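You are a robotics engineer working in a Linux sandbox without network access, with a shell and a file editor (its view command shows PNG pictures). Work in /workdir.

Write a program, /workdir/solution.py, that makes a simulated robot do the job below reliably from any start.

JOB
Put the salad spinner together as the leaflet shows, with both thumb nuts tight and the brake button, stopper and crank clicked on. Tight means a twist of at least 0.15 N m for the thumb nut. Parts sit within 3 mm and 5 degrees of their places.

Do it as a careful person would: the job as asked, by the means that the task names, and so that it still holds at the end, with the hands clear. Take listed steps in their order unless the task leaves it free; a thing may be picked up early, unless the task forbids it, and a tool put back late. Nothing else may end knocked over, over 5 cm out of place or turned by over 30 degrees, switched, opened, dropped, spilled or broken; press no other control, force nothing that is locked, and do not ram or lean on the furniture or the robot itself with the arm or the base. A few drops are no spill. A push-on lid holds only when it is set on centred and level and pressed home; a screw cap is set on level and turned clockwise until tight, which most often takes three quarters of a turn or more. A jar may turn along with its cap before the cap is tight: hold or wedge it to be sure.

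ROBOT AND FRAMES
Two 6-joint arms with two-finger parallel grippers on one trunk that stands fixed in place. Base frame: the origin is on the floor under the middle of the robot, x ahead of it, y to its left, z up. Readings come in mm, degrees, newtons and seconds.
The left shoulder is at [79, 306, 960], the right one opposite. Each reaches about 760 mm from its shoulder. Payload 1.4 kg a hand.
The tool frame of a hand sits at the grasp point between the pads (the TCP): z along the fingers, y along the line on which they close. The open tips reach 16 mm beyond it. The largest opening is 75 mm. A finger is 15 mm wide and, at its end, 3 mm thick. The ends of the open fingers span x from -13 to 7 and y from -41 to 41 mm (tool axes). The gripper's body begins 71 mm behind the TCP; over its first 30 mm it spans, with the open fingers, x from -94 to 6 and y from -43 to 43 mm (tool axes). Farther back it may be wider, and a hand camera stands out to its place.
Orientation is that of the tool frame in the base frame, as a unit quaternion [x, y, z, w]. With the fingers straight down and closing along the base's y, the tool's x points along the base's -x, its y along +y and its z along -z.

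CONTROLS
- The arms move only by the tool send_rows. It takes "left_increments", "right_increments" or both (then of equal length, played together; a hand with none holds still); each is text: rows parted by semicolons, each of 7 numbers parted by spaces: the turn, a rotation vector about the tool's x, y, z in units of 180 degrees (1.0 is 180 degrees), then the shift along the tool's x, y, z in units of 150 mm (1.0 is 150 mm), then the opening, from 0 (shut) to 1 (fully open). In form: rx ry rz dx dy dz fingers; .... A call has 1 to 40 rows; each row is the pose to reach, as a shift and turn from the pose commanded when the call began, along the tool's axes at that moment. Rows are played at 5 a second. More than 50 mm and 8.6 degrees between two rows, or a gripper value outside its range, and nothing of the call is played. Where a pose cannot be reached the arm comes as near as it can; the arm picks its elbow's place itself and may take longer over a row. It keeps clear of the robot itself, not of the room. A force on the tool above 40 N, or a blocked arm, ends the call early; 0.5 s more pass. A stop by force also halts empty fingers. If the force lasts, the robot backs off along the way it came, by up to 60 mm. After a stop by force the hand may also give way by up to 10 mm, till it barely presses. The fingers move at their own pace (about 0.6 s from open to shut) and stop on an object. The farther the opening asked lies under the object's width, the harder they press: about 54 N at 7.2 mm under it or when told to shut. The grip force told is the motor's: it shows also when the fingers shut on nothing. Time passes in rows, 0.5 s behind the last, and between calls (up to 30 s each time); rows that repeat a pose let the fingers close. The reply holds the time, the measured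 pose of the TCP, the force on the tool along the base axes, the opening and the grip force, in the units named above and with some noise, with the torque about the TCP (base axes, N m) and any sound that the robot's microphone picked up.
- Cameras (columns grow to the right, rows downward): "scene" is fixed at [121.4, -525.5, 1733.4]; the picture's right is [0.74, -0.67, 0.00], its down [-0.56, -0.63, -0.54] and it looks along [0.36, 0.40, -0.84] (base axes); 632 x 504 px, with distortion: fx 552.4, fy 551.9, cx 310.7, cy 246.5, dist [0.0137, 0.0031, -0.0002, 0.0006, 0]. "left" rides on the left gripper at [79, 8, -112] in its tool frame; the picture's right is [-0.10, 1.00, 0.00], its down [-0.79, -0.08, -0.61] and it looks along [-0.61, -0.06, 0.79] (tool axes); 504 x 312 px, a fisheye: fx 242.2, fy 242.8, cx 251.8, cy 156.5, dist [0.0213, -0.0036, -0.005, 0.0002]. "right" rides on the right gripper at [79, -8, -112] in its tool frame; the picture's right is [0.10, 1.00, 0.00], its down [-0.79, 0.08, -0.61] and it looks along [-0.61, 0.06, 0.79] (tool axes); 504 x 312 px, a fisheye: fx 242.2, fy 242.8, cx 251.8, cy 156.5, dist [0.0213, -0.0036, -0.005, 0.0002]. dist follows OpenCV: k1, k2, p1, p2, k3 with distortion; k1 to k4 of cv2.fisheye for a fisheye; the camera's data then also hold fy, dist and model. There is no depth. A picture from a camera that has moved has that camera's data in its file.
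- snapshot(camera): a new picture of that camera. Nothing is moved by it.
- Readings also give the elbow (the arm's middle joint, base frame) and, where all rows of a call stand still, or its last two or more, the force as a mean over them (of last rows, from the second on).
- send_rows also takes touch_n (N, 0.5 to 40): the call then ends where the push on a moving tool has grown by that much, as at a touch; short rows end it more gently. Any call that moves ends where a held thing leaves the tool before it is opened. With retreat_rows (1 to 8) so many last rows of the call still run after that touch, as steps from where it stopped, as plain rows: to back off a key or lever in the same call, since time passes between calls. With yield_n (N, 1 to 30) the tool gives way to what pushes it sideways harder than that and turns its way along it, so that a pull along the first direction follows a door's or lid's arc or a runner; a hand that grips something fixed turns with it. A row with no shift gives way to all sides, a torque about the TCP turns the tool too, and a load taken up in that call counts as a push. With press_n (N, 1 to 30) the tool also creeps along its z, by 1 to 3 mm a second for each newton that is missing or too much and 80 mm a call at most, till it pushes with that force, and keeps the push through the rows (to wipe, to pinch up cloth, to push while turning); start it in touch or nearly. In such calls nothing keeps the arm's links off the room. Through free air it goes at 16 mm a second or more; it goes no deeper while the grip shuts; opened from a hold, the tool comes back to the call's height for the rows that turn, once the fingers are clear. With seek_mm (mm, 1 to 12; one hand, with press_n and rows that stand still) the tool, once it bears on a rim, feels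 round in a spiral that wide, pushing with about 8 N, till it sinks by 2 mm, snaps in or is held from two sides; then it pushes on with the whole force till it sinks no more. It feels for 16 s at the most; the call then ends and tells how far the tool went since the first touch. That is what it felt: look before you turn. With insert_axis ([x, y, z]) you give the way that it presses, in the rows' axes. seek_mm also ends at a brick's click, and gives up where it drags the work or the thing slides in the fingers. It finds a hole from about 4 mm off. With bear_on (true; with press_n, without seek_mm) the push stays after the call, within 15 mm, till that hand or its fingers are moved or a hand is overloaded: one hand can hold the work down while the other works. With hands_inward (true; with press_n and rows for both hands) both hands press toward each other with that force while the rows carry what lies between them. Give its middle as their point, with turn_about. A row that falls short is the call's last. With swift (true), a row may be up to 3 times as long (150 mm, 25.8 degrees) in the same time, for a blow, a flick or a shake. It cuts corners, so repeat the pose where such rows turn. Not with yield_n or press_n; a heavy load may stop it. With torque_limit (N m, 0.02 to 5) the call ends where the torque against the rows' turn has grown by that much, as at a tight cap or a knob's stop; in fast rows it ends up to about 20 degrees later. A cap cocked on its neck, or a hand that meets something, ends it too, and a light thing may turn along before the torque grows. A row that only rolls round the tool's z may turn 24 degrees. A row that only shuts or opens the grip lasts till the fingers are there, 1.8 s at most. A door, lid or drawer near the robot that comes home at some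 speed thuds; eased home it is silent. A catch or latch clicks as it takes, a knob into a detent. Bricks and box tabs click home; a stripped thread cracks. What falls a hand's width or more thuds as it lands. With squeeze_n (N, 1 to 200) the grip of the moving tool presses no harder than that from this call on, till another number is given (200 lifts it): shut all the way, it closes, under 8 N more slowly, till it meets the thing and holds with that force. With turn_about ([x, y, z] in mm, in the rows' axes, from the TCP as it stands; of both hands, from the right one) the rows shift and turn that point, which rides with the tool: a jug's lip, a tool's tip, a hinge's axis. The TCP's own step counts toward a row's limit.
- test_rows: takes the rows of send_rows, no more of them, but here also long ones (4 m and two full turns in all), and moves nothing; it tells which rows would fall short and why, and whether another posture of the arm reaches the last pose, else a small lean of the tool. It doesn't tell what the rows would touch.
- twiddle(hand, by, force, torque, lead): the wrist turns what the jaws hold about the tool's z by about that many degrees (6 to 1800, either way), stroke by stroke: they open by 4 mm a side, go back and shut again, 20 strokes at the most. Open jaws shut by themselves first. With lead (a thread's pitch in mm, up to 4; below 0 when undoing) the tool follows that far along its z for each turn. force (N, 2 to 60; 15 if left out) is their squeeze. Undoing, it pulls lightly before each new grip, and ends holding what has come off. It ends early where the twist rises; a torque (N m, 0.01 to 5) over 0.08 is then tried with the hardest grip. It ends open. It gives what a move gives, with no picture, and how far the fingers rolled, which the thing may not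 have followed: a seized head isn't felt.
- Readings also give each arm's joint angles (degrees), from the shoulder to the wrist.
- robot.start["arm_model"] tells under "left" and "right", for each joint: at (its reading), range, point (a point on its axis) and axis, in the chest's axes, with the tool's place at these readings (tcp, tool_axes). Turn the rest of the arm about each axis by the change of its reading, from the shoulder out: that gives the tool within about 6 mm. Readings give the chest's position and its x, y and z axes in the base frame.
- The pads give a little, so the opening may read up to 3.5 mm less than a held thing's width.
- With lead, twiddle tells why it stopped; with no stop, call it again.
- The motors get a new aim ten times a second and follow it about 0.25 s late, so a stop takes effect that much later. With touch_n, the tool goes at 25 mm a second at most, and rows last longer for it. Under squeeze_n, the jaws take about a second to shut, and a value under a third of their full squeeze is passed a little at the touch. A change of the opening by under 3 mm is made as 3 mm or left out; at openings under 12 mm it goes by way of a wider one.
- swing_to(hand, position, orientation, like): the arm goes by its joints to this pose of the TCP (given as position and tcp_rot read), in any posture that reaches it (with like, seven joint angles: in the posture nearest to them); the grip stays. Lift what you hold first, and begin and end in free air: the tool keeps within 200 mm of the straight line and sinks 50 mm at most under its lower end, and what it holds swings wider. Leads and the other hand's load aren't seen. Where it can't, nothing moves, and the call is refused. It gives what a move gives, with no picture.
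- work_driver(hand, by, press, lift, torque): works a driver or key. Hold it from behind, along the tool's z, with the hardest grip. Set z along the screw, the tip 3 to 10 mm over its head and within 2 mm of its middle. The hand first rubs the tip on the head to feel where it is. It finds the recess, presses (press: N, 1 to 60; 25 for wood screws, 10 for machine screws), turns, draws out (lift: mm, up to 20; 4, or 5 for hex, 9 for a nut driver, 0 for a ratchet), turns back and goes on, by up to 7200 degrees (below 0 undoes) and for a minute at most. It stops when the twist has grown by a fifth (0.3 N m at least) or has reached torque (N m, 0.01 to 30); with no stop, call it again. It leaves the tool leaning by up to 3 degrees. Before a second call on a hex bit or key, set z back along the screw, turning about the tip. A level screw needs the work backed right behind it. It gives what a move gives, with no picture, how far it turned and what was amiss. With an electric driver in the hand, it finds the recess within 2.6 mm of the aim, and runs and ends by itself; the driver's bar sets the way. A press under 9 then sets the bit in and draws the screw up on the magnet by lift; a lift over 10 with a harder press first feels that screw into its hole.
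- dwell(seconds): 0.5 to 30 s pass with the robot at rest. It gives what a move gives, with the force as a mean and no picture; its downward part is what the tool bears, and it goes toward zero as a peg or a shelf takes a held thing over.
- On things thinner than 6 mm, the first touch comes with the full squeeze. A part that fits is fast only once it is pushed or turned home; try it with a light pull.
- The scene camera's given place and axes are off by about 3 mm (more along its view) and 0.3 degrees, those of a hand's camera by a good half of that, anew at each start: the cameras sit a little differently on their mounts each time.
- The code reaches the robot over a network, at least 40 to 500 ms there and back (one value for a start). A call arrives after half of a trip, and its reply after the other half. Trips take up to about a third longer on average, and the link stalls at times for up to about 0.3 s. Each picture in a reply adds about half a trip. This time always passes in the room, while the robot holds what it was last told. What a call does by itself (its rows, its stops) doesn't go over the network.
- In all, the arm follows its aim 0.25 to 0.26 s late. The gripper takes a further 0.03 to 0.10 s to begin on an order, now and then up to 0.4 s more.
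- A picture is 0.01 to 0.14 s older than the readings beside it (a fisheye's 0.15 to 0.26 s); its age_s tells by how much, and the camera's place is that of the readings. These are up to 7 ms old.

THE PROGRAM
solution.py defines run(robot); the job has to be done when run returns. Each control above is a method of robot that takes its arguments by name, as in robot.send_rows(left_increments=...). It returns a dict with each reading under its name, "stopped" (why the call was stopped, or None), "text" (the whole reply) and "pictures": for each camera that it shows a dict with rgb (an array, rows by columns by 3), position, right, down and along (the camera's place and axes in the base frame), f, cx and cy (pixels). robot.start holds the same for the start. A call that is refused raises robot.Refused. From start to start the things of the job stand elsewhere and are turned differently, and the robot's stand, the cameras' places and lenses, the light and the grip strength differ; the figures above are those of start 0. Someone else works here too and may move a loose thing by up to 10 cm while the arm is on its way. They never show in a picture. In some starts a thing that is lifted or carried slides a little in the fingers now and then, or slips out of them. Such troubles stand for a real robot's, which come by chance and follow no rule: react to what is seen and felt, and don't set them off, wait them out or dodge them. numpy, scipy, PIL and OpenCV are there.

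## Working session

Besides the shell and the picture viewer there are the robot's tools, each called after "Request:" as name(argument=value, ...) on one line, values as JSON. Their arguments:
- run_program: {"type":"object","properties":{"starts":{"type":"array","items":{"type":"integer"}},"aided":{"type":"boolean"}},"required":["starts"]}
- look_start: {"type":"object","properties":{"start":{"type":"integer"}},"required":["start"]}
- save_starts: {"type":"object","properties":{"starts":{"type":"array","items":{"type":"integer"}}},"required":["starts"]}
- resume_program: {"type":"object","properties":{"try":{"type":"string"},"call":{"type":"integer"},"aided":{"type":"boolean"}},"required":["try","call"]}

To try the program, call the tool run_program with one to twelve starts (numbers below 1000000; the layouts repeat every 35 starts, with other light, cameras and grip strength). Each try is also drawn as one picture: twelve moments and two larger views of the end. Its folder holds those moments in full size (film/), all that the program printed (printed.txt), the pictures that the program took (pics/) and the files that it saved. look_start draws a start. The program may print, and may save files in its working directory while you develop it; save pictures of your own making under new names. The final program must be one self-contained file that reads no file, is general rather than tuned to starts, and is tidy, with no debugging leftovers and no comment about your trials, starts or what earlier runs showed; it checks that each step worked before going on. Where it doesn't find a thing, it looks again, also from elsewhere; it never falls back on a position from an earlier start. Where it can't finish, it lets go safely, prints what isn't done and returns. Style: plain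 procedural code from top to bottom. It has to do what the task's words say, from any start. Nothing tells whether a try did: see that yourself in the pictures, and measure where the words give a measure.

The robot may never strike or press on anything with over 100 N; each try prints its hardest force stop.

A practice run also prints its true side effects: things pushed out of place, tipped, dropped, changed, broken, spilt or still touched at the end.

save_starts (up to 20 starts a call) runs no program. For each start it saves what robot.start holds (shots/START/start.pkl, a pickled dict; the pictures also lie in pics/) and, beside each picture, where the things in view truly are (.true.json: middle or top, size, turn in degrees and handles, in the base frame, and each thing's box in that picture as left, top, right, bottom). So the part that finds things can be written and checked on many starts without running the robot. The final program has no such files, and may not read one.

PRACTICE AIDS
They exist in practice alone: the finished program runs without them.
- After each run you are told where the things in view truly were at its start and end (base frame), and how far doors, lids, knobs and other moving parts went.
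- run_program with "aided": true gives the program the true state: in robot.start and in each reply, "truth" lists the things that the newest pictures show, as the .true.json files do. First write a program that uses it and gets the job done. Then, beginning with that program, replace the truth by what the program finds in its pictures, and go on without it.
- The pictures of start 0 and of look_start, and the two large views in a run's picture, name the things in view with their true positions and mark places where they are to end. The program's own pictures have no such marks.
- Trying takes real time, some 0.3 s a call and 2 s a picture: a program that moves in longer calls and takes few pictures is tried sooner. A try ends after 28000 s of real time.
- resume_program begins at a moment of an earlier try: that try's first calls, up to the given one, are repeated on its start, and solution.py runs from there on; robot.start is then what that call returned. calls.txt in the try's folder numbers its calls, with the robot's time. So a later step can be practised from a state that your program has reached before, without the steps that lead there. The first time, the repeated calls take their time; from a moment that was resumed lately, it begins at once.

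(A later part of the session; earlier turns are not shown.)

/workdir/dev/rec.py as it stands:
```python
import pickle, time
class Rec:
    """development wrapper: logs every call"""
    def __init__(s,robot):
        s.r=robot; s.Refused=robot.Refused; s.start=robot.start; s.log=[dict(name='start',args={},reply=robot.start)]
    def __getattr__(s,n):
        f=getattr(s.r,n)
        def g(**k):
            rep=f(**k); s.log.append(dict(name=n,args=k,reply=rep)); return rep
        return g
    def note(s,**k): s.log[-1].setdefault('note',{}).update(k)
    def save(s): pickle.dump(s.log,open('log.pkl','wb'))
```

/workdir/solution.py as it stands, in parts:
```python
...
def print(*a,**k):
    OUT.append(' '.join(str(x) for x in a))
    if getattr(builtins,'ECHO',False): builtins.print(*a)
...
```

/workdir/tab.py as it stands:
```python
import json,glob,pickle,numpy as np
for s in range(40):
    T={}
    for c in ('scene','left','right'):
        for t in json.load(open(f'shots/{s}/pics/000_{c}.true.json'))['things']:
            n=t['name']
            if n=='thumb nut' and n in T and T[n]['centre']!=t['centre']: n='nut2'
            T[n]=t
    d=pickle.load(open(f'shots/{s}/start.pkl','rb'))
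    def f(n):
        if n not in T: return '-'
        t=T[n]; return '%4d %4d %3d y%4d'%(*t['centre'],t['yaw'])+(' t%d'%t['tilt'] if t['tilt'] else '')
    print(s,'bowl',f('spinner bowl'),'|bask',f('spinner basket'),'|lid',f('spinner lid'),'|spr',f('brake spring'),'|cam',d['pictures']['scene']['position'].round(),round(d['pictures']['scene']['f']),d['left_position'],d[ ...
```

```bash
cd /workdir; cat dev/t16.py dev/t24.py dev/t19.py; python3 tab.py | head -60; ls runs | head -80; ls shots | head -50
```

```text
from sol import *
ALL={}; I=[]
for st in (0,31,6,18,26,10):
    reset(); robot=Rec(Replay('011_start%d'%st)); start_arms(robot); S=[]
    V=survey(robot,'right',S)+survey(robot,'left',S); versus(robot); print('   ',' '.join('%s%.0f'%(s['name'][:2],s['misfit']) for s in S))
    V=[pose_view({k:v[k] for k in('picture','image','side','joints','gap')}) for v in V]
    ALL[st]=copy.deepcopy((ARMS,THINGS,V,robot.truth))
    Y,X=np.meshgrid(np.arange(300,-620,-2.5),np.arange(760,160,-2.5)); P=np.stack([X,Y,X*0+742],-1); L=[]
    for v in V:
        ok=map_at(v,pixel_lines(v)[1].astype('f'),P)>.9
        ok&=np.linalg.norm(P-v['camera'][:3,3],axis=2)<520
        L.append(np.where(ok[...,None],np.stack([map_at(v,v['image'][...,k],P) for k in range(3)],-1),np.nan))
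    L=np.array(L); lg=np.log(L+8); im=np.nan_to_num(np.nanmedian(L,0)); u=np.nan_to_num(np.nanmedian(lg[...,0]+lg[...,2]-2*lg[...,1],0))
    I+=[np.clip(im,0,255).astype(np.uint8),np.repeat(np.clip(128+u*300,0,255).astype(np.uint8)[...,None],3,2)]
sheet(I,4); pickle.dump(ALL,open('survey.pkl','wb'))
from sol import *
S=pickle.load(open('survey.pkl','rb')); I=[]; J=[]
for st,(A,T,V,tr) in S.items():
    reset(); [ARMS[h].update(A[h]) for h in A]; out=[]
    for k,v in enumerate(V):
        v=pose_view(dict(v)); v['truth']=list(tr.values())
        THINGS.clear(); THINGS.update({n:truth_pose(v,n) for n in PARTS if n in TRUE_NAMES and n!='spring'}); G=truth_pose(v,'spring')
        for n,m in (('first nut','nutA'),('second nut','nutB')): THINGS[n]=pose(tr[m]['centre'][:2]+[744])
        for s in search_picture(v,'spring'):
            e=difference(s['pose'],G); bad=np.linalg.norm(e[:2])>15
            out.append('%d:%s%.2f'%(k,'BAD' if bad else '',s['quality'])+str((s['pose'][:2,3] if bad else e[:2]).round()))
            sighting(v,'spring',s['pose'],[.1]*6,(2,)); (I if bad else J).append(draw(v,size=150))
    print(st,' '.join(out))
K=[]
for v in logged_views(load_run('028'))[:11]:
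    if not any(t['name']=='brake spring' for t in v['truth']): continue
    G=truth_pose(v,'spring'); THINGS.clear()
    if G[2,3]>830: THINGS['lid']=truth_pose(v,'lid')
    s=sighting(v,'spring',G,[3,3,.01,.01,.01,.01],(6,4,3,2,2)); print(round(s['quality'],2),difference(s['pose'],G)[:2].round(1))
    if 'matches' in v: K.append(draw(v,size=150))
sheet(J[:16]+I[:16]+K,8)
import pickle,glob,sys,numpy as np
for d in sorted(sum((glob.glob('/workdir/runs/'+p+'*') for p in sys.argv[1:]),[])):
    try: L=pickle.load(open(d+'/log.pkl','rb'))
    except Exception: continue
    last={}
    for i,e in enumerate(L):
        r=e.get('reply') or {}
        for t in (r.get('truth') or []):
            n=t['name']
            if n=='thumb nut' or 'centre' not in t: continue
            if n in last and np.linalg.norm(np.array(t['centre'][:2])-last[n][1][:2])>12 and abs(t['centre'][2]-last[n][1][2])<3:
                print(d.split('/')[-1],n,'calls',last[n][0],i,last[n][1],last[n][2],'->',t['centre'],t.get('yaw'))
            last[n]=(i,np.array(t['centre']),t.get('yaw'))
0 bowl  457 -131 790 y 178 |bask  624  194 792 y -92 |lid  608 -388 758 y -97 |spr  620 -186 753 y  48 |cam [ 121. -526. 1733.] 552 [300.4, 392.2, 974.3] [199.9, -515.0, 976.9] ['first spinner tray']
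1 bowl  429   49 790 y-107 |bask  477  388 792 y -87 |lid  484 -235 758 y -73 |spr  493  -90 753 y -99 |cam [  36.  852. 1209.] 687 [294.1, 157.4, 1018.5] [311.5, -113.8, 978.2] ['second spinner tray', 'first spinner tray']
2 bowl  561  -20 790 y  66 |bask  563  349 792 y -91 |lid  622 -284 758 y -92 |spr  413  -71 753 y-175 |cam [ 100.  837. 1113.] 662 [315.6, 108.4, 978.3] [249.8, -479.7, 1001.4] ['first spinner tray']
3 bowl  426  -79 790 y -74 |bask  496  295 792 y -90 |lid  491 -312 758 y -86 |spr  301 -245 753 y 167 |cam [  -8.  749. 1197.] 643 [268.9, 44.8, 1010.3] [329.9, -215.4, 977.8] ['second spinner tray', 'first spinner tray']
4 bowl  412  -34 790 y  86 |bask  561  309 792 y -87 |lid  541 -272 758 y -84 |spr  363 -158 753 y-103 |cam [ 125.  675. 1468.] 687 [313.1, 108.7, 978.5] [356.2, -229.9, 977.6] ['second spinner tray', 'first spinner tray']
5 bowl  487   -5 790 y -89 |bask  484  327 792 y -86 |lid  500 -301 758 y -91 |spr  446 -120 753 y 105 |cam [ 128.  854. 1217.] 643 [252.6, 100.9, 1012.9] [292.8, -157.4, 976.3] ['second spinner tray', 'first spinner tray']
6 bowl  417    7 790 y -70 |bask  546  345 792 y -90 |lid  566 -237 758 y -84 |spr  416 -196 757 y  53 |cam [-312.  541. 1804.] 687 [309.3, 120.6, 978.7] [256.5, -473.8, 1008.7] ['first spinner tray', 'second spinner tray']
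7 bowl  536  -24 790 y -91 |bask  529  322 792 y -94 |lid  524 -306 758 y -89 |spr  354  -94 753 y -55 |cam [ 246. -204. 1875.] 583 [278.3, 433.7, 975.1] [240.3, -486.3, 975.2] ['first spinner tray', 'second spinner tray']
8 bowl  524 -144 790 y -92 |bask  565  217 792 y -93 |lid  523 -374 758 y -90 |spr  390 -204 753 y  62 |cam [-2.000e+00 -1.790e+02  2.177e+03] 671 [301.0, 391.9, 974.7] [316.1, -235.2, 996.9] ['second spinner tray', 'first spinner tray', 'green napkin']
9 bowl  402 -107 790 y -85 |bask  442  225 792 y -92 |lid  416 -380 758 y -86 |spr  439 -225 753 y-116 |cam [  98.  735. 1230.] 687 [272.2, 16.3, 979.3] [279.8, -333.5, 976.8] ['second spinner tray', 'first spinner tray']
10 bowl  524   35 790 y 115 |bask  576  403 792 y -90 |lid  598 -206 758 y -85 |spr  400 -109 753 y -32 |cam [ 358. -560. 1699.] 507 [297.8, 149.8, 1012.2] [268.6, -457.2, 974.3] ['first spinner tray', 'second spinner tray']
11 bowl  476  -17 790 y -88 |bask  491  320 792 y -93 |lid  500 -237 758 y -94 |spr  329  -84 753 y 144 |cam [  57. -116. 2178.] 687 [260.7, 74.7, 1016.1] [284.6, -172.4, 1016.8] ['second spinner tray', 'first spinner tray']
12 bowl  517   16 790 y-153 |bask  520  383 792 y -88 |lid  539 -249 758 y -87 |spr  355  -98 753 y-105 |cam [ 312.  940. 1346.] 591 [306.7, 127.6, 977.9] [260.7, -470.0, 974.1] ['first spinner tray', 'second spinner tray']
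13 bowl  439  -28 790 y  17 |bask  432  330 792 y -88 |lid  449 -287 758 y -93 |spr  306 -211 757 y-120 |cam [ 449.  782. 1545.] 545 [261.8, 81.4, 1010.3] [280.7, -179.9, 1020.4] ['second spinner tray', 'first spinner tray']
14 bowl  555  -72 790 y -78 |bask  565  260 792 y -88 |lid  608 -370 758 y-101 |spr  447 -207 753 y -85 |cam [ 212.  724. 1406.] 626 [261.4, 71.3, 979.7] [336.7, -203.1, 976.4] ['first spinner tray', 'second spinner tray']
15 bowl  471   -9 790 y  90 |bask  516  328 792 y -89 |lid  518 -276 758 y -91 |spr  471 -146 753 y 140 |cam [-698. 1684. 1803.] 687 [309.3, 121.3, 978.5] [289.4, -166.2, 977.2] ['first spinner tray', 'second spinner tray']
16 bowl  411  -64 790 y -87 |bask  538  282 792 y -93 |lid  525 -320 758 y -90 |spr  586 -153 753 y 161 |cam [-693. 1612. 1764.] 687 [270.9, 32.2, 979.5] [324.7, -222.3, 977.8] ['second spinner tray', 'first spinner tray']
17 bowl  371  -36 790 y -17 |bask  446  345 792 y -90 |lid  464 -277 758 y -88 |spr  278 -183 753 y-123 |cam [  79.  875. 1212.] 687 [260.4, 74.1, 979.7] [295.3, -154.7, 977.7] ['second spinner tray', 'first spinner tray']
18 bowl  427 -169 790 y 172 |bask  417  204 792 y -91 |lid  472 -394 758 y -92 |spr  288 -267 753 y  84 |cam [ 120.  746. 1219.] 687 [272.4, 8.3, 981.0] [333.9, -301.1, 1009.0] ['first spinner tray', 'second spinner tray', 'salad spinner leaflet']
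19 bowl  478 -144 790 y -90 |bask  514  174 792 y -86 |lid  523 -454 758 y -88 |spr  377 -276 753 y-158 |cam [  89.  718. 1874.] 680 [273.0, 3.0, 980.0] [175.8, -527.4, 975.1] ['first spinner tray', 'second spinner tray']
20 bowl  447 -109 790 y  18 |bask  463  256 792 y -90 |lid  498 -388 758 y -95 |spr  299 -326 753 y  24 |cam [ -42.  386. 1626.] 594 [272.1, 26.4, 979.4] [321.1, -271.7, 977.7] ['second spinner tray', 'first spinner tray']
21 bowl  456  -85 790 y 165 |bask  496  245 792 y -90 |lid  494 -366 758 y -88 |spr  461 -223 753 y-150 |cam [ 394.  704. 1477.] 588 [272.9, 4.9, 980.8] [324.7, -224.9, 977.7] ['second spinner tray', 'first spinner tray']
22 bowl  533   -6 790 y 102 |bask  614  335 792 y -91 |lid  581 -288 758 y -88 |spr  409 -213 753 y  66 |cam [ 273. -103. 1883.] 497 [275.0, 443.2, 975.1] [248.7, -480.3, 975.1] ['second spinner tray', 'first spinner tray']
23 bowl  471   -5 790 y -84 |bask  516  315 792 y -89 |lid  511 -268 758 y -98 |spr  515 -124 753 y   5 |cam [ 145.  816. 1156.] 687 [304.9, 132.9, 977.0] [306.1, -133.7, 1002.1] ['first spinner tray', 'second spinner tray']
24 bowl  406   -7 790 y  -7 |bask  475  345 792 y -86 |lid  521 -274 758 y-103 |spr  303 -177 753 y-122 |cam [  20.    4. 1489.] 256 [304.8, 131.5, 1009.1] [248.7, -107.8, 1023.0] ['first spinner tray', 'second spinner tray']
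25 bowl  536  -18 790 y -97 |bask  560  363 792 y -88 |lid  611 -267 758 y -97 |spr  454 -189 753 y -68 |cam [ 425. -576. 1725.] 493 [315.8, 101.9, 978.9] [253.9, -473.9, 974.6] ['first spinner tray', 'second spinner tray']
26 bowl  430 -146 790 y -87 |bask  411  236 792 y -88 |lid  438 -375 758 y -84 |spr  254 -222 753 y  33 |cam [-152.  653. 1190.] 687 [269.4, -13.2, 978.5] [323.0, -323.0, 977.1] ['second spinner tray', 'first spinner tray']
27 bowl  580   41 790 y  83 |bask  572  397 792 y -88 |lid  601 -240 758 y -90 |spr  450  -20 753 y -94 |cam [ 115.  190. 2197.] 644 [303.7, 134.2, 978.4] [267.4, -461.8, 976.4] ['first spinner tray', 'second spinner tray']
28 bowl  514   54 790 y -89 |bask  556  369 792 y -90 |lid  542 -197 758 y -83 |spr  368  -60 753 y 108 |cam [ 170.  916. 1841.] 687 [260.5, 470.2, 993.7] [267.6, -456.6, 1023.8] ['first spinner tray', 'second spinner tray']
29 bowl  408 -146 790 y  65 |bask  469  197 792 y -90 |lid  480 -395 758 y -78 |spr - |cam [-214.  560. 1804.] 687 [272.7, 1.8, 980.9] [177.0, -529.3, 1023.1] ['first spinner tray', 'second spinner tray']
30 bowl  372  -15 790 y-113 |bask  489  340 792 y -88 |lid  504 -268 758 y -81 |spr  551  -81 753 y -74 |cam [ 215.  898. 1148.] 648 [262.1, 79.3, 1009.8] [286.1, -171.7, 1001.0] ['second spinner tray', 'first spinner tray']
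31 bowl  598   43 790 y  76 |bask  583  399 792 y -89 |lid  597 -210 758 y -76 |spr  422  -35 753 y  81 |cam [ 127.  981. 1750.] 687 [260.6, 469.8, 974.0] [264.7, -457.0, 974.0] ['first spinner tray', 'second spinner tray']
32 bowl  466  -53 790 y   0 |bask  546  295 792 y -90 |lid  513 -333 758 y -79 |spr  434 -194 753 y  -1 |cam [  13.  805. 1109.] 687 [287.2, 418.3, 975.5] [314.8, -237.1, 977.3] ['second spinner tray', 'first spinner tray']
33 bowl  386  -59 790 y -95 |bask  460  267 792 y -91 |lid  449 -284 758 y -85 |spr  257 -209 753 y-109 |cam [  -6.  765. 1065.] 687 [266.6, 59.7, 978.4] [308.2, -245.8, 976.7] ['second spinner tray', 'first spinner tray']
34 bowl  464   -1 790 y 112 |bask  568  343 792 y -92 |lid  586 -247 758 y -91 |spr  438 -212 757 y -48 |cam [  62.  875. 1143.] 687 [317.3, 110.8, 977.6] [255.5, -476.1, 1015.3] ['first spinner tray', 'second spinner tray']
35 bowl  457 -131 790 y 178 |bask  624  194 792 y -92 |lid  608 -388 758 y -97 |spr  620 -186 753 y  48 |cam [ 424.  684. 1563.] 580 [300.6, 391.8, 976.1] [200.1, -515.5, 977.1] ['first spinner tray']
36 bowl  429   49 790 y-107 |bask  477  388 792 y -87 |lid  484 -235 758 y -73 |spr  493  -90 753 y -99 |cam [  25. -433. 1686.] 514 [262.5, 462.0, 978.1] [312.5, -115.2, 978.1] ['first spinner tray', 'second spinner tray', 'green napkin']
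37 bowl  561  -20 790 y  66 |bask  562  349 792 y -91 |lid  622 -283 758 y -92 |spr  413  -71 753 y-175 |cam [ 319. -296. 1849.] 643 [259.2, 82.7, 1006.5] [250.3, -479.6, 981.3] ['first spinner tray', 'second spinner tray']
38 bowl  426  -79 790 y -74 |bask  496  295 792 y -90 |lid  491 -312 758 y -86 |spr  301 -245 753 y 167 |cam [   4.  767. 1158.] 662 [264.3, 59.9, 980.3] [337.4, -294.1, 977.5] ['second spinner tray', 'first spinner tray']
39 bowl  412  -34 790 y  86 |bask  561  309 792 y -87 |lid  541 -272 758 y -84 |spr  363 -158 753 y-103 |cam [  69. -175. 2178.] 687 [282.8, 434.4, 976.3] [295.4, -153.7, 977.2] ['second spinner tray', 'first spinner tray']
003_start4
004_start17
005_start17
006_start17
007_start17
008_start0
008_start17
008_start31
009_start0
009_start17
009_start31
010_start0
010_start31
011_start0
011_start10
011_start18
011_start26
011_start31
011_start6
012_start33
013_start33
014_start33
015_start33
016_start33
017_start33
018_start33
019_start33
019_start9
020_start9
021_start33
022_start33
023_start33
024_start33
025_start33
026_start33
027_start33
028_start33
029_start33
030_start33
031_start33
032_start33
033_start33
034_start33
0
1
10
11
12
13
14
15
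16
17
18
19
2
20
21
22
23
24
25
26
27
28
29
3
30
31
32
33
34
35
36
37
38
39
4
5
6
7
8
9
```

```bash
cd /workdir; cat dev/x2.py dev/x3.py | head -120; cat runs/019_start33/out.txt | head -120; cat runs/027_start33/out.txt | tail -40; sed -n '/^def run/,$p' runs/027_start33/solution.py
```

```text
from rec import Rec
def views(robot,hand,rng,P,n,zmin,zs,spread,tag):
    k=0
    while k<n:
        base=bearing(P-ARM_BASE[hand]); hd=base+rng.uniform(-95,95); tl=rng.uniform(-8,32)
        R=hand_axes(hd,tl); z=zmin+zs*rng.uniform(0,1)**2
        ray=R@rot('y',-rng.uniform(17,30))@UP
        cam=R@np.array([79,0,-112.])
        d=(P[2]-z-cam[2])/ray[2]
        T=pose(P+np.r_[rng.uniform(-spread,spread,2),0]-ray*d-cam,R)
        if not ok(hand,T) or T[0,3]<200 or apply(T,[-94,0,-80])[0]>600: continue
        path=line(CMD[hand],T)
        if not all(ok(hand,t,1) for t in path): continue
        if k%2: path+=dither(hand,T)
        play(robot,hand,path+[T]*2); r=robot.dwell(seconds=0.5)
        print(tag,k,(joints_of(r,hand)-solve_joints(hand,T)).round(1),difference(measured(r,hand),T).round(1))
        robot.snapshot(camera=hand); robot.note(tag=tag,cmd=T,hand=hand); k+=1
def run(robot):
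    robot=Rec(robot); rng=np.random.default_rng(1)
    tr={t['name']:np.array(t['centre']) for t in robot.start['truth']}
    home={'left':pose([300,330,950],DOWN),'right':pose([300,-330,950],DOWN)}
    for h in home: swing(robot,h,home[h])
    for h in home:
        for o in np.linspace(0,1,9):
            play(robot,h,[CMD[h]]*4,o); robot.dwell(seconds=0.5); robot.snapshot(camera=h); robot.note(tag='finger',hand=h,cmd=CMD[h])
    h='right'
    views(robot,h,rng,tr['spinner lid']+[0,-10,0],40,815,120,15,'lid')
    views(robot,h,rng,tr['brake button']+[0,-25,0],8,805,10,10,'button')
    views(robot,h,rng,tr['crank wheel']+[-40,0,0],10,812,10,10,'crank')
    views(robot,h,rng,tr['brake spring'],6,812,10,10,'spring')
    play(robot,h,line(CMD[h],home[h])); play(robot,h,line(CMD[h],pose([330,-100,930],hand_axes(30,0))))
    views(robot,h,rng,tr['spinner bowl'],14,880,60,10,'bowl')
    play(robot,h,line(CMD[h],home[h]))
    h='left'
    views(robot,h,rng,tr['first spinner tray'],14,880,100,20,'tray')
    views(robot,h,rng,tr['spinner basket'],12,875,30,10,'basket')
    views(robot,h,rng,tr['gear cover'],12,875,10,10,'cover')
    play(robot,h,line(CMD[h],pose([280,300,900],DOWN)))
    views(robot,h,rng,tr['blue idler gear']+[0,-10,0],10,860,5,10,'gears')
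    play(robot,h,line(CMD[h],home[h]))
    robot.save()
from rec import Rec
def run(robot):
    np.set_printoptions(precision=2,suppress=True,linewidth=200)
    robot=Rec(robot); h='right'
    T=pose([380,-150,880],hand_axes(30,10)); swing(robot,h,T); q0=solve_joints(h,T)
    def mq(r): return joints_of(r,h)-q0
    rng=np.random.default_rng(0)
    for amp,n,rep in((2.5,10,1),(2.5,20,1),(2,10,2),(1.6,16,2),(4,12,1)):
      E=[]
      for s in range(4):
        play(robot,h,[forward(h,q0+rng.uniform(-1.5,1.5,6))]*3)
        P=[]
        for i in range(n): P+=[forward(h,q0+np.array([.4,1,-1,.5,.5,.4])*amp*(1-i/n)*(-1)**i*(.5 if i==0 else 1))]*rep
        r=play(robot,h,P+[T]*2); print('dither',amp,n,rep,mq(r),r[h+'_position']-T[:3,3],r['time'])
    for n in (2,4,8):
      for s in range(4):
        play(robot,h,[shifted(T,[0,0,15])]*1+[shifted(T,[0,0,30])]*3)
        r=play(robot,h,[shifted(T,[0,0,30-30*(i+1)/n]) for i in range(n)]+[T]); print('stroke',n,mq(r),r[h+'_position']-T[:3,3],r['time'])
    T=pose([380,-150,790],hand_axes(30,0)); play(robot,h,line(CMD[h],T),0.0)
    def show(tag,r): print(tag,r['stopped'],r['time'],r[h+'_position'],r[h+'_force'],r[h+'_ft_torque'],joints_of(r,h),[l for l in r['text'].split('\n') if not l.startswith(('left','right_','chest','time'))])
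    for i in range(14):
        r=play(robot,h,[shifted(CMD[h],[0,0,-6])]*2); print(CMD[h][2,3],joints_of(r,h)-solve_joints(h,CMD[h]),r[h+'_position'],r[h+'_force'],r[h+'_ft_torque'])
    play(robot,h,line(CMD[h],T))
    r=play(robot,h,[shifted(T,[0,0,-5*i]) for i in range(1,16)],touch_n=3); show('touch',r)
    r=robot.send_rows(right_increments='0 0 0 0 0 0 0; 0 0 0 0 0 0 0'); show('still',r)
    r=robot.send_rows(right_increments='0 0 0 0 0 -0.2 0; 0 0 0 0 0 -0.2 0'); show('up30',r)
    r=robot.send_rows(right_increments='; '.join(['0 0 0 0 0 0 0']*20),press_n=10); show('press',r)
    r=robot.send_rows(right_increments='0 0 0 0 0 0 0; 0 0 0 0 0 0 0'); show('still',r)
    r=robot.send_rows(right_increments='; '.join(['0 0 0 0 0 0 0']*20),press_n=25); show('press',r)
    r=robot.send_rows(right_increments='0 0 0 0 0 -0.2 0; 0 0 0 0 0 -0.2 0'); show('up30',r)
    r=robot.send_rows(right_increments='; '.join(['0 0 0 0 0 0 0']*20),press_n=10,seek_mm=4); show('seek',r)
    r=robot.send_rows(right_increments='0 0 0 0 0 -0.2 0; 0 0 0 0 0 -0.2 0'); show('up30',r)
    print(robot.test_rows(right_increments='0 0 0 0 0 0 0')['text'])
    robot.save()
vs truth: bowl [0.7 0.6 0. ] y0.6; lid [-0.4 -0.7  0. ] y-0.5; basket [-0.9  1.1  0. ]; cover [-0.7  0.3  0. ] y0.2; drive gear [-0.6  1.4  0. ]; idler gear [-1.5  1.1 -0. ]; pinion [-1.6  1.1 -0. ]; crank [ 0.  -3.1  0. ] y-0.0; button [ 0.5 -1.2  0. ]; stopper [ 0.  -1.6 -0. ]; first nut [-0.1 -2.1  0. ]; second nut [-0.   0.4  0. ]; spring [0. 0. 0.]
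== survey call 44 t 76.4
locate bowl q0.79 [-0.4 -1.2  0.9 -0.4  0.4 -0.1]
plan basket cost 2.4 q [ -5.  26.  22. -71.   1.  -1.] [-43.  56. -33. -47.   2.   2.] tilt 24
pick look basket q0.86 [ 0.7 -0.7 -1.4 -0.1 -0.3 -0. ]
pick look basket q0.83 [ 0.  -1.   0.1 -0.  -0.5  0. ]
landed [-2.1  1.7 -1.5  0.1  0.4  0.1]
  arrive [-0.8  0.9 -0.1]
gap 20.9 moved [-0.9  0.8 -0.2 -0.   0.1  0.1]
held basket q0.75 [-1.4  0.7  0.2  0.2 -0.3 -0. ]
  true basket [459.0, 267.0, 837.0] yaw -91.0 tilt 1 [789.0, 885.0]
== basket held call 55 t 99.9
held basket q0.53 [-0.  -0.1 -0.2 -0.1  0.1 -0. ]
bowl (0.92, array([ 2.7,  0.5, -0.4, -0.4,  0.3,  0.5]))
held basket q0.45 [ 0.   0.1  0.1 -0.1  0.1  0. ]
bowl (0.82, array([-1.6, -1.1,  0.5, -0.3, -0.1, -0.2]))
  arrive [-2.4  2.1 -6.4]
  arrive [-0.2  0.8  0.2]
  off [ 0.39 -0.81] [-7.3  0.5  0.4 -0. ]
  off [1.04 0.24] [-7.4  0.6  0.4  0.1]
  off [ 0.17 -1.49] [-7.2  0.4  0.4  0. ]
  off [ 1.56 -0.36] [-6.8  0.5  0.3  0.1]
  off [ 1.22 -0.76] [-5.9  0.4  0.3  0.1]
  off [ 1.37 -1.4 ] [-6.3  0.3  0.2 -0. ]
lowered [-2.7  2.   8.2  0.5  0.6 -0. ] [-0.5, 1.2, -0.2]
  true basket [459.0, -67.0, 806.0] yaw -121.0 tilt 1 [758.0, 855.0]
pressed [-1.7  1.4  3.   0.2  0.4  0.1] [0.6, -0.7, 0.1] []
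pressed [-1.8  1.5 -0.5  0.2  0.4  0.1] [-0.2, 0.1, 1.0] []
  true basket [460.0, -68.0, 798.0] yaw -121.0 tilt 0 [750.0, 845.0]
(0.7700534759358288, array([-1.8, -0. ,  0.2,  0. , -0.2,  0.1]))
== basket call 75 t 153.5
locate bowl q0.63 [-0.3  0.5 -0.3 -0.   0.4 -0.9]
plan lid cost 1.2 q [ 10.  34.  19. -70.   4.  13.] [ 36.  48. -25. -39.  -5. -21.] tilt 16
pick look lid q0.82 [-0.1  2.8  0.2  0.   0.   0. ]
pick look lid q0.81 [-0.4  0.3  0.   0.1  0.  -0. ]
landed [-1.9 -2.5 -0.6 -0.4  0.3 -0.1]
  arrive [-0.8 -1.  -1.5]
  arrive [ 2.1 -0.3  1.7]
  arrive [ 0.3  0.6 -0. ]
gap 20.4 moved [ 0.3  0.6 -0.   0.   0.  -0.1]
held lid q0.78 [-0.5  0.2 -0.7  0.1  0.1  0.1]
  true lid [444.0, -284.0, 802.0] yaw -85.0 tilt 1 [786.0, 817.0]
== lid held call 89 t 189.1
held lid q0.75 [-0.1  0.   0.2 -0.  -0.2  0.2]
bowl False
held lid q0.76 [ 0.  -0.  -0.  -0.   0.  -0.1]
bowl False
  arrive [-2.1 -1.  -5.6]
  arrive [-0.4  0.3 -0.5]
  off [ 0.15 -0.49] [-5.7 -0.6  0.5 -0.2]
  off [ 0.67 -1.12] [-5.6 -0.7  0.4 -0.2]
  off [ 1.49 -1.01] [-5.7 -0.6  0.3 -0.1]
  off [ 0.7  -0.65] [-5.9 -0.5  0.5 -0.2]
  off [ 1.05 -0.5 ] [-6.  -0.4  0.5 -0.2]
  off [ 0.65 -0.58] [-6.  -0.5  0.5 -0. ]
lowered [-1.8 -0.1  8.2 -0.3  0.7 -0.1] [-1.9, -0.3, -0.2]
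  true lid [453.0, -69.0, 844.0] yaw -95.0 tilt 1 [828.0, 861.0]
pressed [-2.1  0.8  3.5 -0.1  0.7  0. ] [-1.6, -1.2, 0.4] []
pressed [-2.1  1.4  2.7 -0.1  0.7 -0. ] [-1.5, -1.9, 1.1] []
  true lid [453.0, -68.0, 838.0] yaw -95.0 tilt 0 [824.0, 852.0]
(0.7766700924974309, array([-0.4,  1.4,  2.7,  0.4, -0. ,  0.1]))
== lid call 109 t 240.9
locate lid q0.75 [ 1.5 -0.7 -3.9 -0.3  0.3  0.9]
plan idler gear cost 11.2 q [ -14.   11.   64. -106.    1.   -1.] [-40.  60. -46. -33. -24. -49.] tilt 32
pick look idler gear q0.89 [ 0.9 -0.7 -0.   0.   0.   0. ]
pick look idler gear q0.89 [-0.1 -0.2  0.  -0.   0.  -0. ]
landed [-6.   1.8 -4.1  0.4  1.2  0. ]
  arrive [ 2.4 -0.6  2. ]
  arrive [ 4.7 -0.7  3.1]
  arrive [-0.1 -0.3  0.3]
gap 17.3 moved [-0.1 -0.3  0.2 -0.1 -0.1 -0.2]
held idler gear q0.82 [-0.1  0.4  0.   0.3  0.7  0. ]
  true idler gear [334.0, 234.0, 806.0] yaw -91.0 tilt 0 [801.0, 811.0]
== idler gear held call 123 t 277.6
held idler gear q0.84 [ 0.  -0.1  0.   1.2 -0.1  0. ]
lid (0.83, array([ 0.4, -1.2, -0.5, -0.2,  0.4, -0.1]))
held idler gear q0.81 [ 0.3 -0.  -0.   0.4 -0.3 -0. ]
lid (0.81, array([ 0.5,  0.1,  1.3, -0.3, -0.1,  0.1]))
  arrive [-0.6  0.7 -3.8]
  arrive [-0.7 -0.6 -3.3]
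  off [0.31 0.91] [-3.8  0.3  0.3  0. ]
  off [-0.22 -1.31] [-3.6 -0.2  0.4 -0. ]
  off [ 1.12 -1.26] [-3.8 -0.1  0.1 -0. ]
  off [ 0.52 -0.24] [-3.8  0.2  0.3  0. ]
  off [ 0.86 -0.4 ] [-4.   0.2  0.1  0.1]
  off [ 0.47 -0.01] [-4.2  0.2  0.3  0.1]
lowered [-1.7  0.3  5.2  0.4  0.4 -0.1] [-0.7, 0.5, 0.9]
  true idler gear [458.0, -90.0, 846.0] yaw -173.0 tilt 5 [840.0, 852.0]
pressed [-2.   2.3 -1.1  0.9  0.4 -0.1] [1.2, -1.2, 1.2] []
pressed [-2.1  2.2 -1.8  0.9  0.3 -0.1] [1.9, -1.9, 6.0] []
  true idler gear [458.0, -89.0, 839.0] yaw -173.0 tilt 0 [834.0, 844.0]
(0.7954964931709118, array([-2.3,  0.3, -0.7,  0.6, -0.2, -0.1]))
== idler gear call 143 t 331.7
plan drive gear cost 5.5 q [-29.  13.  56. -99.   1.  -1.] [-46.  55. -39. -47.  -1.  -2.] tilt 32
pick look drive gear q0.74 [ 2.4 -1.7 -0.  -0.  -0.   0. ]
pick look drive gear q0.66 [-0.2  0.2 -0.  -0.  -0.  -0. ]
landed [-4.7  1.8 -3.2  0.4  0.9 -0.3]
  arrive [ 2.1 -0.3  2.6]
  arrive [-1.6  0.3 -0.2]
  arrive [ 0.9 -0.4  0.5]
gap 8.4 moved [ 1.  -0.5  0.5  0.  -0.2 -0.1]
held drive gear q0.50 [-0.9  0.4  0.  -0.4  0.3 -0. ]
  true drive gear [332.0, 149.0, 816.0] yaw -92.0 tilt 0 [800.0, 832.0]
== drive gear held call 154 t 358.8
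held drive gear q0.57 [ 1.  -0.2  0.   0.3  0.3 -0. ]
lid (0.79, array([-1.7,  2.5, -0.4,  0.3,  0.5, -0.3]))
held drive gear q0.49 [-0.3 -0.2 -0.   0.4 -0.5 -0. ]
lid (0.88, array([-0. , -0.2,  0.4, -0.3, -0.4,  0.5]))
  arrive [-0.   0.2 -1.4]
  off [-0.1  -0.03] [-5.8  0.4  0.4  0. ]
lowered [-1.   0.5  7.6  0.1  0.2 -0.1] [-1.4, 1.9, 2.1]
  true drive gear [454.0, -119.0, 860.0] yaw -112.0 tilt 1 [843.0, 876.0]
pressed [-1.4 -1.1  0.7 -0.1  0.2 -0. ] [-0.1, -0.6, 1.1] []
pressed [-1.9 -1.7 -2.4 -0.1  0.3 -0. ] [-0.3, -0.4, 3.0] []
  true drive gear [454.0, -121.0, 850.0] yaw -113.0 tilt 0 [834.0, 866.0]
(0.6388888888888888, array([-1.5, -1.9, -1.3,  0.5, -0.3,  0. ]))
== drive gear call 168 t 386.9
  true basket [459.0, -68.0, 798.0] yaw -121.0 tilt 0 [750.0, 845.0]
plan pinion cost 14.1 q [   1.   10.   66. -106.   -0.   -2.] [-38.  54. -36. -38. -25. -50.] tilt 32
pick look pinion q0.83 [ 0.6 -0.9 -0.   0.   0.   0. ]
  true spring [257.0, -209.0, 753.0] yaw -109.0 tilt 0 [740.0, 766.0]
locate lid q0.88 [-0.6  0.1  2.   0.9 -0.3 -0.7]
plan spring cost 32.4 q [ 18.   4.  64. -80.  22.  64.] [ 36.  38. -11. -53.  -1.  -3.] tilt 24
landed [-4.9 -2.5 -2.7 -0.8  0.9 -0.2]
  arrive [3.  0.6 1.8]
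  arrive [ 1.3 -0.5  1. ]
  arrive [ 0.2 -0.3  0.8]
gap 11.3 moved [ 0.1 -0.2  0.6 -0.  -0.  -0.1]
^^^^^^^^^
  File "solution.py", line 992, in see_held
    x, covariance, quality = fit(view, PARTS[name]["solids"], lambda x: inverse(eye) @ nudged(guess, np.r_[ways @ x[:3], x[3:]]), spread, (6, 4, 3, 2, 2), [])
                             ~~~^^^^^^^^^^^^^^^^^^^^^^^^^^^^^^^^^^^^^^^^^^^^^^^^^^^^^^^^^^^^^^^^^^^^^^^^^^^^^^^^^^^^^^^^^^^^^^^^^^^^^^^^^^^^^^^^^^^^^^^^^^^^^^
  File "solution.py", line 352, in fit
    edges = visible_edges(picture, solids, place(x), others + view["hand"])
  File "solution.py", line 263, in visible_edges
    found = {key: np.concatenate(value) for key, value in found.items()}
                  ~~~~~~~~~~~~~~^^^^^^^
ValueError: need at least one array to concatenate

def run(robot):
    robot = resume(robot)
    try:
        hand='right'; arm=ARMS[hand]
        for turn,tilt,d in ((0,10,220),(40,20,180),(-40,0,180)):
            go(robot,hand,viewpoint(hand,THINGS['spring'][:3,3]+UP*13,turn,tilt,d,['spring'])); look(robot,hand)
        tell(robot,'spring')
        locate(robot,hand,'lid',0,10,220)
        goal=put(robot,hand,'spring',pose(WELL+(0,)),19,force=3,let=True,n=2)
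        locate(robot,hand,'lid',0,10,200)
        goal=put(robot,hand,'button',pose(WELL+(8,)),22,force=5,let=False,n=1)
        for f in (10,15,20,25,30):
            press(robot,hand,f,4); print('pressed',f,difference(held_pose(hand),goal).round(1)); say(hand); look(robot,hand); tell(robot,'button','spring','lid')
        leave(robot,hand,'button',goal)
    except Exception:
        print(traceback.format_exc()[-700:])
    finish(robot)
```

```bash
cd /workdir; sed -n '/^def run/,$p' runs/023_start33/solution.py;  sed -n '/^def run/,$p' runs/025_start33/solution.py; sed -n '/^def run/,$p' runs/019_start33/solution.py; cat shots/0/pics/000_scene.true.json | python3 -c "
import json,sys
d=json.load(sys.stdin)
for t in (d if isinstance(d,list) else d.get('things',d)): print(t)
" | cut -c1-330
```

```text
def run(robot):
    robot = resume(robot)
    try:
        hand='right'; locate(robot,hand,'lid',0,10,220); tell(robot,'lid','cover','drive gear')
        goal=put(robot,hand,'first nut',pose(STUDS[1]+(4.5,)),12,let=False,n=2)
        tell(robot,'nutA','nutB','lid')
        play(robot, hand, [read_joints(hand) - ARMS[hand]["sag"]] * 3)
        for k in range(3):
            ARMS[hand]['reply']=robot.twiddle(hand=hand,by=720,force=15,torque=0.2,lead=1.0); say(hand)
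            look(robot,hand); tell(robot,'nutA','nutB','lid')
    except Exception:
        print(traceback.format_exc()[-700:])
    finish(robot)
def run(robot):
    robot = resume(robot)
    try:
        hand='right'; locate(robot,hand,'lid',0,10,220); arm=ARMS[hand]
        goal=put(robot,hand,'first nut',pose(STUDS[1]+(4.5,)),12,let=False,n=1)
        centre=held_pose(hand)[:3,3]+UP*18; cnt=0
        for k in range(24):
            play(robot, hand, [read_joints(hand) - arm["sag"]] * 2)
            set_fingers(robot,hand,36,3); arm['held']=None
            ahead=bearing(centre-ARM_BASE[hand])
            here=aim(hand); h0=bearing(-here[:3,0]); t0=np.degrees(np.arccos(-here[2,2]))
            d=(ahead+85-h0+90)%360-90
            rows=[joints_for(hand,grip_pose(pose(centre),(0,0,0),h0+d*s,t0+(2-t0)*s)) for s in np.linspace(0,1,int(abs(d)/7)+2)[1:]]
            play(robot,hand,leading(hand,[q-arm['sag'] for q in rows]))
            arrive(robot,hand,rows[-1],1.5)
            if k>9: look(robot,hand); tell(robot,'nutB','bowl'); robot.mark('s%d'%k)
            set_fingers(robot,hand,0,5,squeeze_n=20)
            T=true_tool(hand,read_joints(hand))
            way=stroke_way(hand,T,centre)
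            rows=[pushing(hand,q,7*min(1,(i+1)/3)) for i,q in enumerate(leading(hand,way)[:-1])]
            try: play(robot,hand,rows,torque_limit=0.25)
            except Trouble: pass
            D=true_tool(hand,read_joints(hand))@inverse(T); a=bearing(D[:3,0])
            c=np.linalg.solve(np.eye(2)-rot('z',a)[:2,:2],(apply(D,centre)-rot('z',a)@centre)[:2]) if abs(a)>60 else centre[:2]
            print(k,'planned',len(way)*5-5,'turned %.0f'%a,'centre',(c-centre[:2]).round(1),'dz %.1f'%(apply(D,centre)-centre)[2]); say(hand)
            centre[:2]+=0.6*(c-centre[:2]); centre[2]=max(centre[2]-0.45,THINGS['lid'][2,3]+22.5)
            if arm['reply']['stopped'] and k>1:
                cnt+=1
                if cnt>3: break
        play(robot, hand, [read_joints(hand) - arm["sag"]] * 2)
        set_fingers(robot,hand,36,3); look(robot,hand); tell(robot,'nutB','bowl')
        move(robot,hand,raised(hand,aim(hand),aim(hand)[2,3]+50)); robot.mark('nut')
    except Exception:
        print(traceback.format_exc()[-700:])
    finish(robot)
def run(robot):
    robot = Rec(robot)
    try:
        begin(robot)
        hand='left'; locate(robot,hand,'bowl',0,5,240)
        put(robot,hand,'basket',pose((0,0,10)),14,base='bowl'); travel(robot,hand,rest_pose(hand))
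        hand='right'; locate(robot,hand,'bowl',0,5,240)
        put(robot,hand,'lid',pose((0,0,95)),14,turns=[0],base='bowl'); travel(robot,hand,rest_pose(hand))
        hand='left'; locate(robot,hand,'lid',0,10,220)
        put(robot,hand,'idler gear',pose(IDLER+(0.5,)),10)
        put(robot,hand,'drive gear',pose(DRIVE+(0.5,)),10)
        THINGS['pinion']=THINGS['pinion']@pose(axes=rot('z',bearing(THINGS['cover'][:3,0])))
        tell(robot,'basket')
        put(robot,hand,'pinion',pose((0,0,0.5)),10,turns=robot.truth['spinner basket']['yaw']-bearing(THINGS['lid'][:3,0])+np.arange(0,360,60),n=3); tell(robot,'basket','idler gear','drive gear')
        put(robot,hand,'cover',pose((0,0,0)),20,turns=[0],n=4); travel(robot,hand,rest_pose(hand))
        robot.mark('left done')
    except Exception:
        print(traceback.format_exc()[-700:])
    finish(robot)
{'name': 'spinner bowl', 'centre': [457.0, -131.0, 790.0], 'size': [172.0, 184.0, 101.0], 'yaw': 178.0, 'tilt': 0, 'foot_top_z': [740.0, 841.0], 'box': [261, 232, 351, 326]}
{'name': 'spinner basket', 'centre': [624.0, 194.0, 792.0], 'size': [144.0, 140.0, 95.0], 'yaw': -92.0, 'tilt': 0, 'foot_top_z': [744.0, 839.0], 'box': [232, 115, 297, 177]}
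{'name': 'spinner lid', 'centre': [608.0, -388.0, 758.0], 'size': [175.0, 188.0, 28.0], 'yaw': -97.0, 'tilt': 0, 'foot_top_z': [744.0, 772.0], 'box': [409, 290, 503, 376]}
{'name': 'yellow pinion', 'centre': [500.0, 234.0, 755.0], 'size': [20.0, 23.0, 10.0], 'yaw': -92.0, 'tilt': 0, 'foot_top_z': [750.0, 760.0], 'box': [207, 167, 219, 178]}
{'name': 'blue idler gear', 'centre': [497.0, 164.0, 755.0], 'size': [19.0, 19.0, 10.0], 'yaw': -92.0, 'tilt': 0, 'foot_top_z': [750.0, 760.0], 'box': [225, 186, 236, 196]}
{'name': 'white drive gear', 'centre': [494.0, 79.0, 766.0], 'size': [43.0, 43.0, 32.0], 'yaw': -92.0, 'tilt': 0, 'foot_top_z': [750.0, 782.0], 'box': [242, 206, 264, 225]}
{'name': 'gear cover', 'centre': [619.0, 52.0, 753.0], 'size': [106.0, 112.0, 18.0], 'yaw': -92.0, 'tilt': 0, 'foot_top_z': [744.0, 762.0], 'box': [272, 169, 326, 214]}
{'name': 'brake spring', 'centre': [620.0, -186.0, 753.0], 'size': [13.0, 13.0, 26.0], 'yaw': 48.0, 'tilt': 0, 'foot_top_z': [740.0, 766.0], 'box': [378, 255, 386, 266]}
{'name': 'thumb nut', 'centre': [575.0, -531.0, 758.0], 'size': [25.0, 25.0, 28.0], 'yaw': -97.0, 'tilt': 0, 'foot_top_z': [744.0, 772.0], 'box': [497, 389, 514, 406]}
{'name': 'thumb nut', 'centre': [517.0, -524.0, 758.0], 'size': [25.0, 25.0, 28.0], 'yaw': -97.0, 'tilt': 0, 'foot_top_z': [744.0, 772.0], 'box': [473, 409, 490, 425]}
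{'name': 'crank wheel', 'centre': [647.0, -540.0, 761.0], 'size': [52.0, 52.0, 35.0], 'yaw': -97.0, 'tilt': 0, 'foot_top_z': [744.0, 779.0], 'box': [516, 362, 548, 393]}
{'name': 'brake button', 'centre': [475.0, -423.0, 754.0], 'size': [28.0, 27.0, 21.0], 'yaw': -97.0, 'tilt': 0, 'foot_top_z': [744.0, 765.0], 'box': [411, 382, 429, 402]}
{'name': 'rinse stopper', 'centre': [468.0, -480.0, 754.0], 'size': [22.0, 22.0, 20.0], 'yaw': -97.0, 'tilt': 0, 'foot_top_z': [744.0, 764.0], 'box': [435, 411, 449, 425]}
{'name': 'first spinner tray', 'centre': [576.0, 136.0, 748.0], 'size': [290.0, 260.0, 16.0], 'yaw': -92.0, 'tilt': 0, 'foot_top_z': [740.0, 756.0], 'box': [185, 120, 349, 255]}
```

View /workdir/start0/pics/000_scene.png

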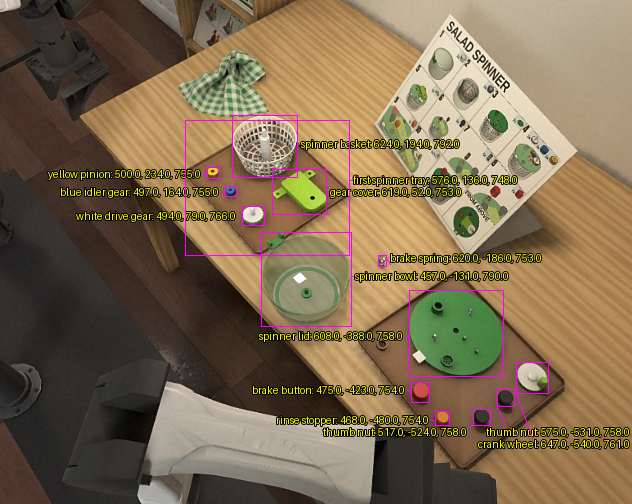

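```bash
cd /workdir; sed -n '/^def stroke_way/,/^def run/p' runs/025_start33/solution.py | head -20; sed -n '/^def run/,$p' runs/026_start33/solution.py; tail -22 runs/026_start33/out.txt | cut -c1-220; python3 - <<'E'
import json,glob,collections,pickle,numpy as np
C=collections.Counter(); L={}
for s in range(40):
    T={}
    for f in glob.glob('shots/%d/pics/*.true.json'%s):
        for t in json.load(open(f)):
            n=t['name']
            if n=='thumb nut':
                n='nutA' if 'nutA' not in T or T['nutA']['centre']==t['centre'] else 'nutB'
            T[n]=t
    for n in T: C[n]+=1
    L[s]=T
print(C)
pickle.dump(L,open('dev/layouts.pkl','wb'))
for s in range(0,35):
    T=L[s]; print(s,[(n[:8],T[n]['centre'][:2],T[n].get('yaw')) for n in T if 'leaflet' in n or 'napkin' in n],[n for n in L[0] if n not in T])
E
```

```text
def stroke_way(hand, T, centre, most=180):
    way = []
    for angle in range(0, most + 1, 5):
        P = about(T, centre, -angle)
        if strain(hand, P) > 9:
            break
        way.append(joints_for(hand, P) - ARMS[hand]["sag"])
    return way
def run(robot):
def run(robot):
    robot = resume(robot)
    try:
        hand='right'; arm=ARMS[hand]
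        centre=true_tool(hand,read_joints(hand))[:3,3]
        set_fingers(robot,hand,0,5,squeeze_n=200)
        T=true_tool(hand,read_joints(hand))
        for a in range(0,130,5):
            q=joints_for(hand,about(T,centre,-a))-arm['sag']
            play(robot,hand,[pushing(hand,q,12)]*3)
            r=arm['reply']; v=look(robot,hand); t=robot.truth
            print(a,'turned %.1f'%bearing((true_tool(hand,read_joints(hand))@inverse(T))[:3,0]),'lag',(read_joints(hand)-q).round(1),'nut',t['nutB']['yaw'],t['nutB']['centre'],'lid',t['spinner lid']['yaw'],t['spinner lid']['centre'],t['spinner lid'].get('tilt')); say(hand)
        play(robot, hand, [read_joints(hand) - arm["sag"]] * 2)
        set_fingers(robot,hand,36,3); look(robot,hand); tell(robot,'nutB','bowl')
        move(robot,hand,raised(hand,aim(hand),aim(hand)[2,3]+50)); robot.mark('nut')
    except Exception:
        print(traceback.format_exc()[-700:])
    finish(robot)
    [] F [-1.3, -1.5, 8.6] M [0.03, 0.12, 0.32] gap 23.3 z 873.3
85 turned -82.2 lag [ 0.1  0.3  0.8  0.5 -0.5  2.9] nut -108.0 [411.0, -59.0, 853.0] lid -128.0 [435.0, -92.0, 838.0] 0
    [] F [-1.2, -2.9, 9.4] M [0.14, 0.11, 0.32] gap 23.3 z 873.2
90 turned -87.7 lag [ 0.1  0.3  0.7  0.7 -0.5  2.3] nut -114.0 [410.0, -58.0, 853.0] lid -133.0 [431.0, -94.0, 838.0] 0
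    [] F [-0.2, -1.1, 8.8] M [0.2, 0.05, 0.24] gap 23.3 z 873.3
95 turned -91.8 lag [ 0.1  0.4  0.5  0.9 -0.3  3.3] nut -117.0 [410.0, -58.0, 853.0] lid -136.0 [429.0, -95.0, 838.0] 0
    [] F [-0.2, -1.7, 9.5] M [0.06, 0.12, 0.39] gap 23.3 z 873.2
100 turned -97.7 lag [ 0.1  0.6  0.2  1.3 -0.3  2.4] nut -123.0 [408.0, -57.0, 853.0] lid -141.0 [424.0, -96.0, 838.0] 0
    [] F [-0.3, -1.6, 9.2] M [0.1, 0.03, 0.25] gap 23.3 z 873.3
105 turned -101.9 lag [ 0.1  0.7  0.   1.4 -0.1  3.1] nut -127.0 [408.0, -57.0, 853.0] lid -144.0 [421.0, -97.0, 838.0] 0
    [] F [1.6, -1.0, 12.8] M [0.19, 0.07, 0.36] gap 23.3 z 873.3
110 turned -106.1 lag [ 0.2  0.8 -0.1  1.5  0.   3.8] nut -131.0 [407.0, -57.0, 853.0] lid -147.0 [418.0, -97.0, 838.0] 0
    [] F [2.7, 0.3, 12.3] M [0.14, 0.1, 0.41] gap 23.3 z 873.2
115 turned -111.6 lag [ 0.3  1.1 -0.4  1.9  0.2  3.3] nut -136.0 [406.0, -56.0, 853.0] lid -152.0 [414.0, -97.0, 838.0] 0
    [] F [1.9, 0.4, 13.1] M [0.17, 0.09, 0.41] gap 23.3 z 873.0
120 turned -116.8 lag [ 0.3  1.  -0.4  1.9  0.3  3. ] nut -141.0 [405.0, -56.0, 853.0] lid -156.0 [410.0, -97.0, 838.0] 0
    [] F [1.5, -0.3, 12.5] M [0.19, 0.02, 0.34] gap 23.3 z 873.1
125 turned -121.5 lag [ 0.3  0.9 -0.2  1.8  0.4  3.3] nut -146.0 [404.0, -55.0, 853.0] lid -160.0 [406.0, -97.0, 838.0] 0
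    [] F [0.9, 0.0, 11.8] M [0.21, -0.02, 0.31] gap 23.3 z 873.1
  true nutB [404.0, -55.0, 853.0] yaw -146.0 tilt 0 [839.0, 867.0]
  true bowl [407.0, -97.0, 790.0] yaw -159.0 tilt 0 [740.0, 841.0]
== nut call 391 t 953.8Traceback (most recent call last):
  File "<stdin>", line 7, in <module>
TypeError: string indices must be integers, not 'str'
```

```bash
cd /workdir; python3 - <<'E'
import json,glob,collections,pickle,numpy as np
C=collections.Counter(); L={}
for s in range(40):
    T={}
    for f in sorted(glob.glob('shots/%d/pics/*.true.json'%s)):
        d=json.load(open(f)); 
        if s==0 and not T: print({k:(v if k!='things' else '') for k,v in d.items()})
        for t in d['things']:
            n=t['name']
            if n=='thumb nut':
                n='nutA' if 'nutA' not in T or T['nutA']['centre']==t['centre'] else 'nutB'
            T[n]=t
    for n in T: C[n]+=1
    L[s]=T
print(C)
pickle.dump(L,open('dev/layouts.pkl','wb'))
for s in range(0,35):
    T=L[s]; print(s,[(n[:8],T[n].get('centre',[0,0])[:2],T[n].get('yaw')) for n in T if 'leaflet' in n or 'napkin' in n],[n for n in L[0] if n not in T],end=' | ')
E
```

```text
{'time_s': 0.0, 'things': ''}
Counter({'spinner bowl': 40, 'spinner basket': 40, 'spinner lid': 40, 'yellow pinion': 40, 'blue idler gear': 40, 'white drive gear': 40, 'gear cover': 40, 'nutA': 40, 'nutB': 40, 'crank wheel': 40, 'brake button': 40, 'rinse stopper': 40, 'first spinner tray': 40, 'brake spring': 39, 'second spinner tray': 37, 'green napkin': 2, 'salad spinner leaflet': 1})
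0 [] [] | 1 [] [] | 2 [] [] | 3 [] [] | 4 [] [] | 5 [] [] | 6 [] [] | 7 [] [] | 8 [('green na', [671.0, 457.0], None)] [] | 9 [] [] | 10 [] [] | 11 [] [] | 12 [] [] | 13 [] [] | 14 [] [] | 15 [] [] | 16 [] [] | 17 [] [] | 18 [('salad sp', [694.0, -50.0], -88.0)] [] | 19 [] [] | 20 [] [] | 21 [] [] | 22 [] [] | 23 [] [] | 24 [] [] | 25 [] [] | 26 [] [] | 27 [] [] | 28 [] [] | 29 [] ['brake spring'] | 30 [] [] | 31 [] [] | 32 [] [] | 33 [] [] | 34 [] [] | 
```

```bash
cd /workdir; python3 - <<'E'
import cv2,numpy as np,pickle,json,glob
L=pickle.load(open('dev/layouts.pkl','rb')); I=[]
Y,X=np.meshgrid(np.arange(750,-750,-5.),np.arange(1000,100,-5.)); P=np.stack([X,Y,X*0+742],-1)
for s in range(35):
    p=pickle.load(open('shots/%d/start.pkl'%s,'rb'))['pictures']['scene']
    c=(P-p['position'])@np.array([p['right'],p['down'],p['along']]).T
    if p.get('model','')=='fisheye' or p['f']<300:
        r=np.hypot(c[...,0],c[...,1]); a=np.arctan2(r,c[...,2]); u=p['cx']+p['f']*a*c[...,0]/r; v=p['cy']+p['f']*a*c[...,1]/r
    else: u=p['cx']+p['f']*c[...,0]/c[...,2]; v=p['cy']+p['f']*c[...,1]/c[...,2]
    im=cv2.remap(p['rgb'],u.astype('f'),v.astype('f'),cv2.INTER_LINEAR)[...,::-1].copy(); cv2.putText(im,str(s),(2,14),0,.5,(0,255,255),2); I.append(im)
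cv2.imwrite('/tmp/a.png',np.vstack([np.hstack(I[i:i+5]) for i in range(0,35,5)]))
E
```

```text
(no output)
```

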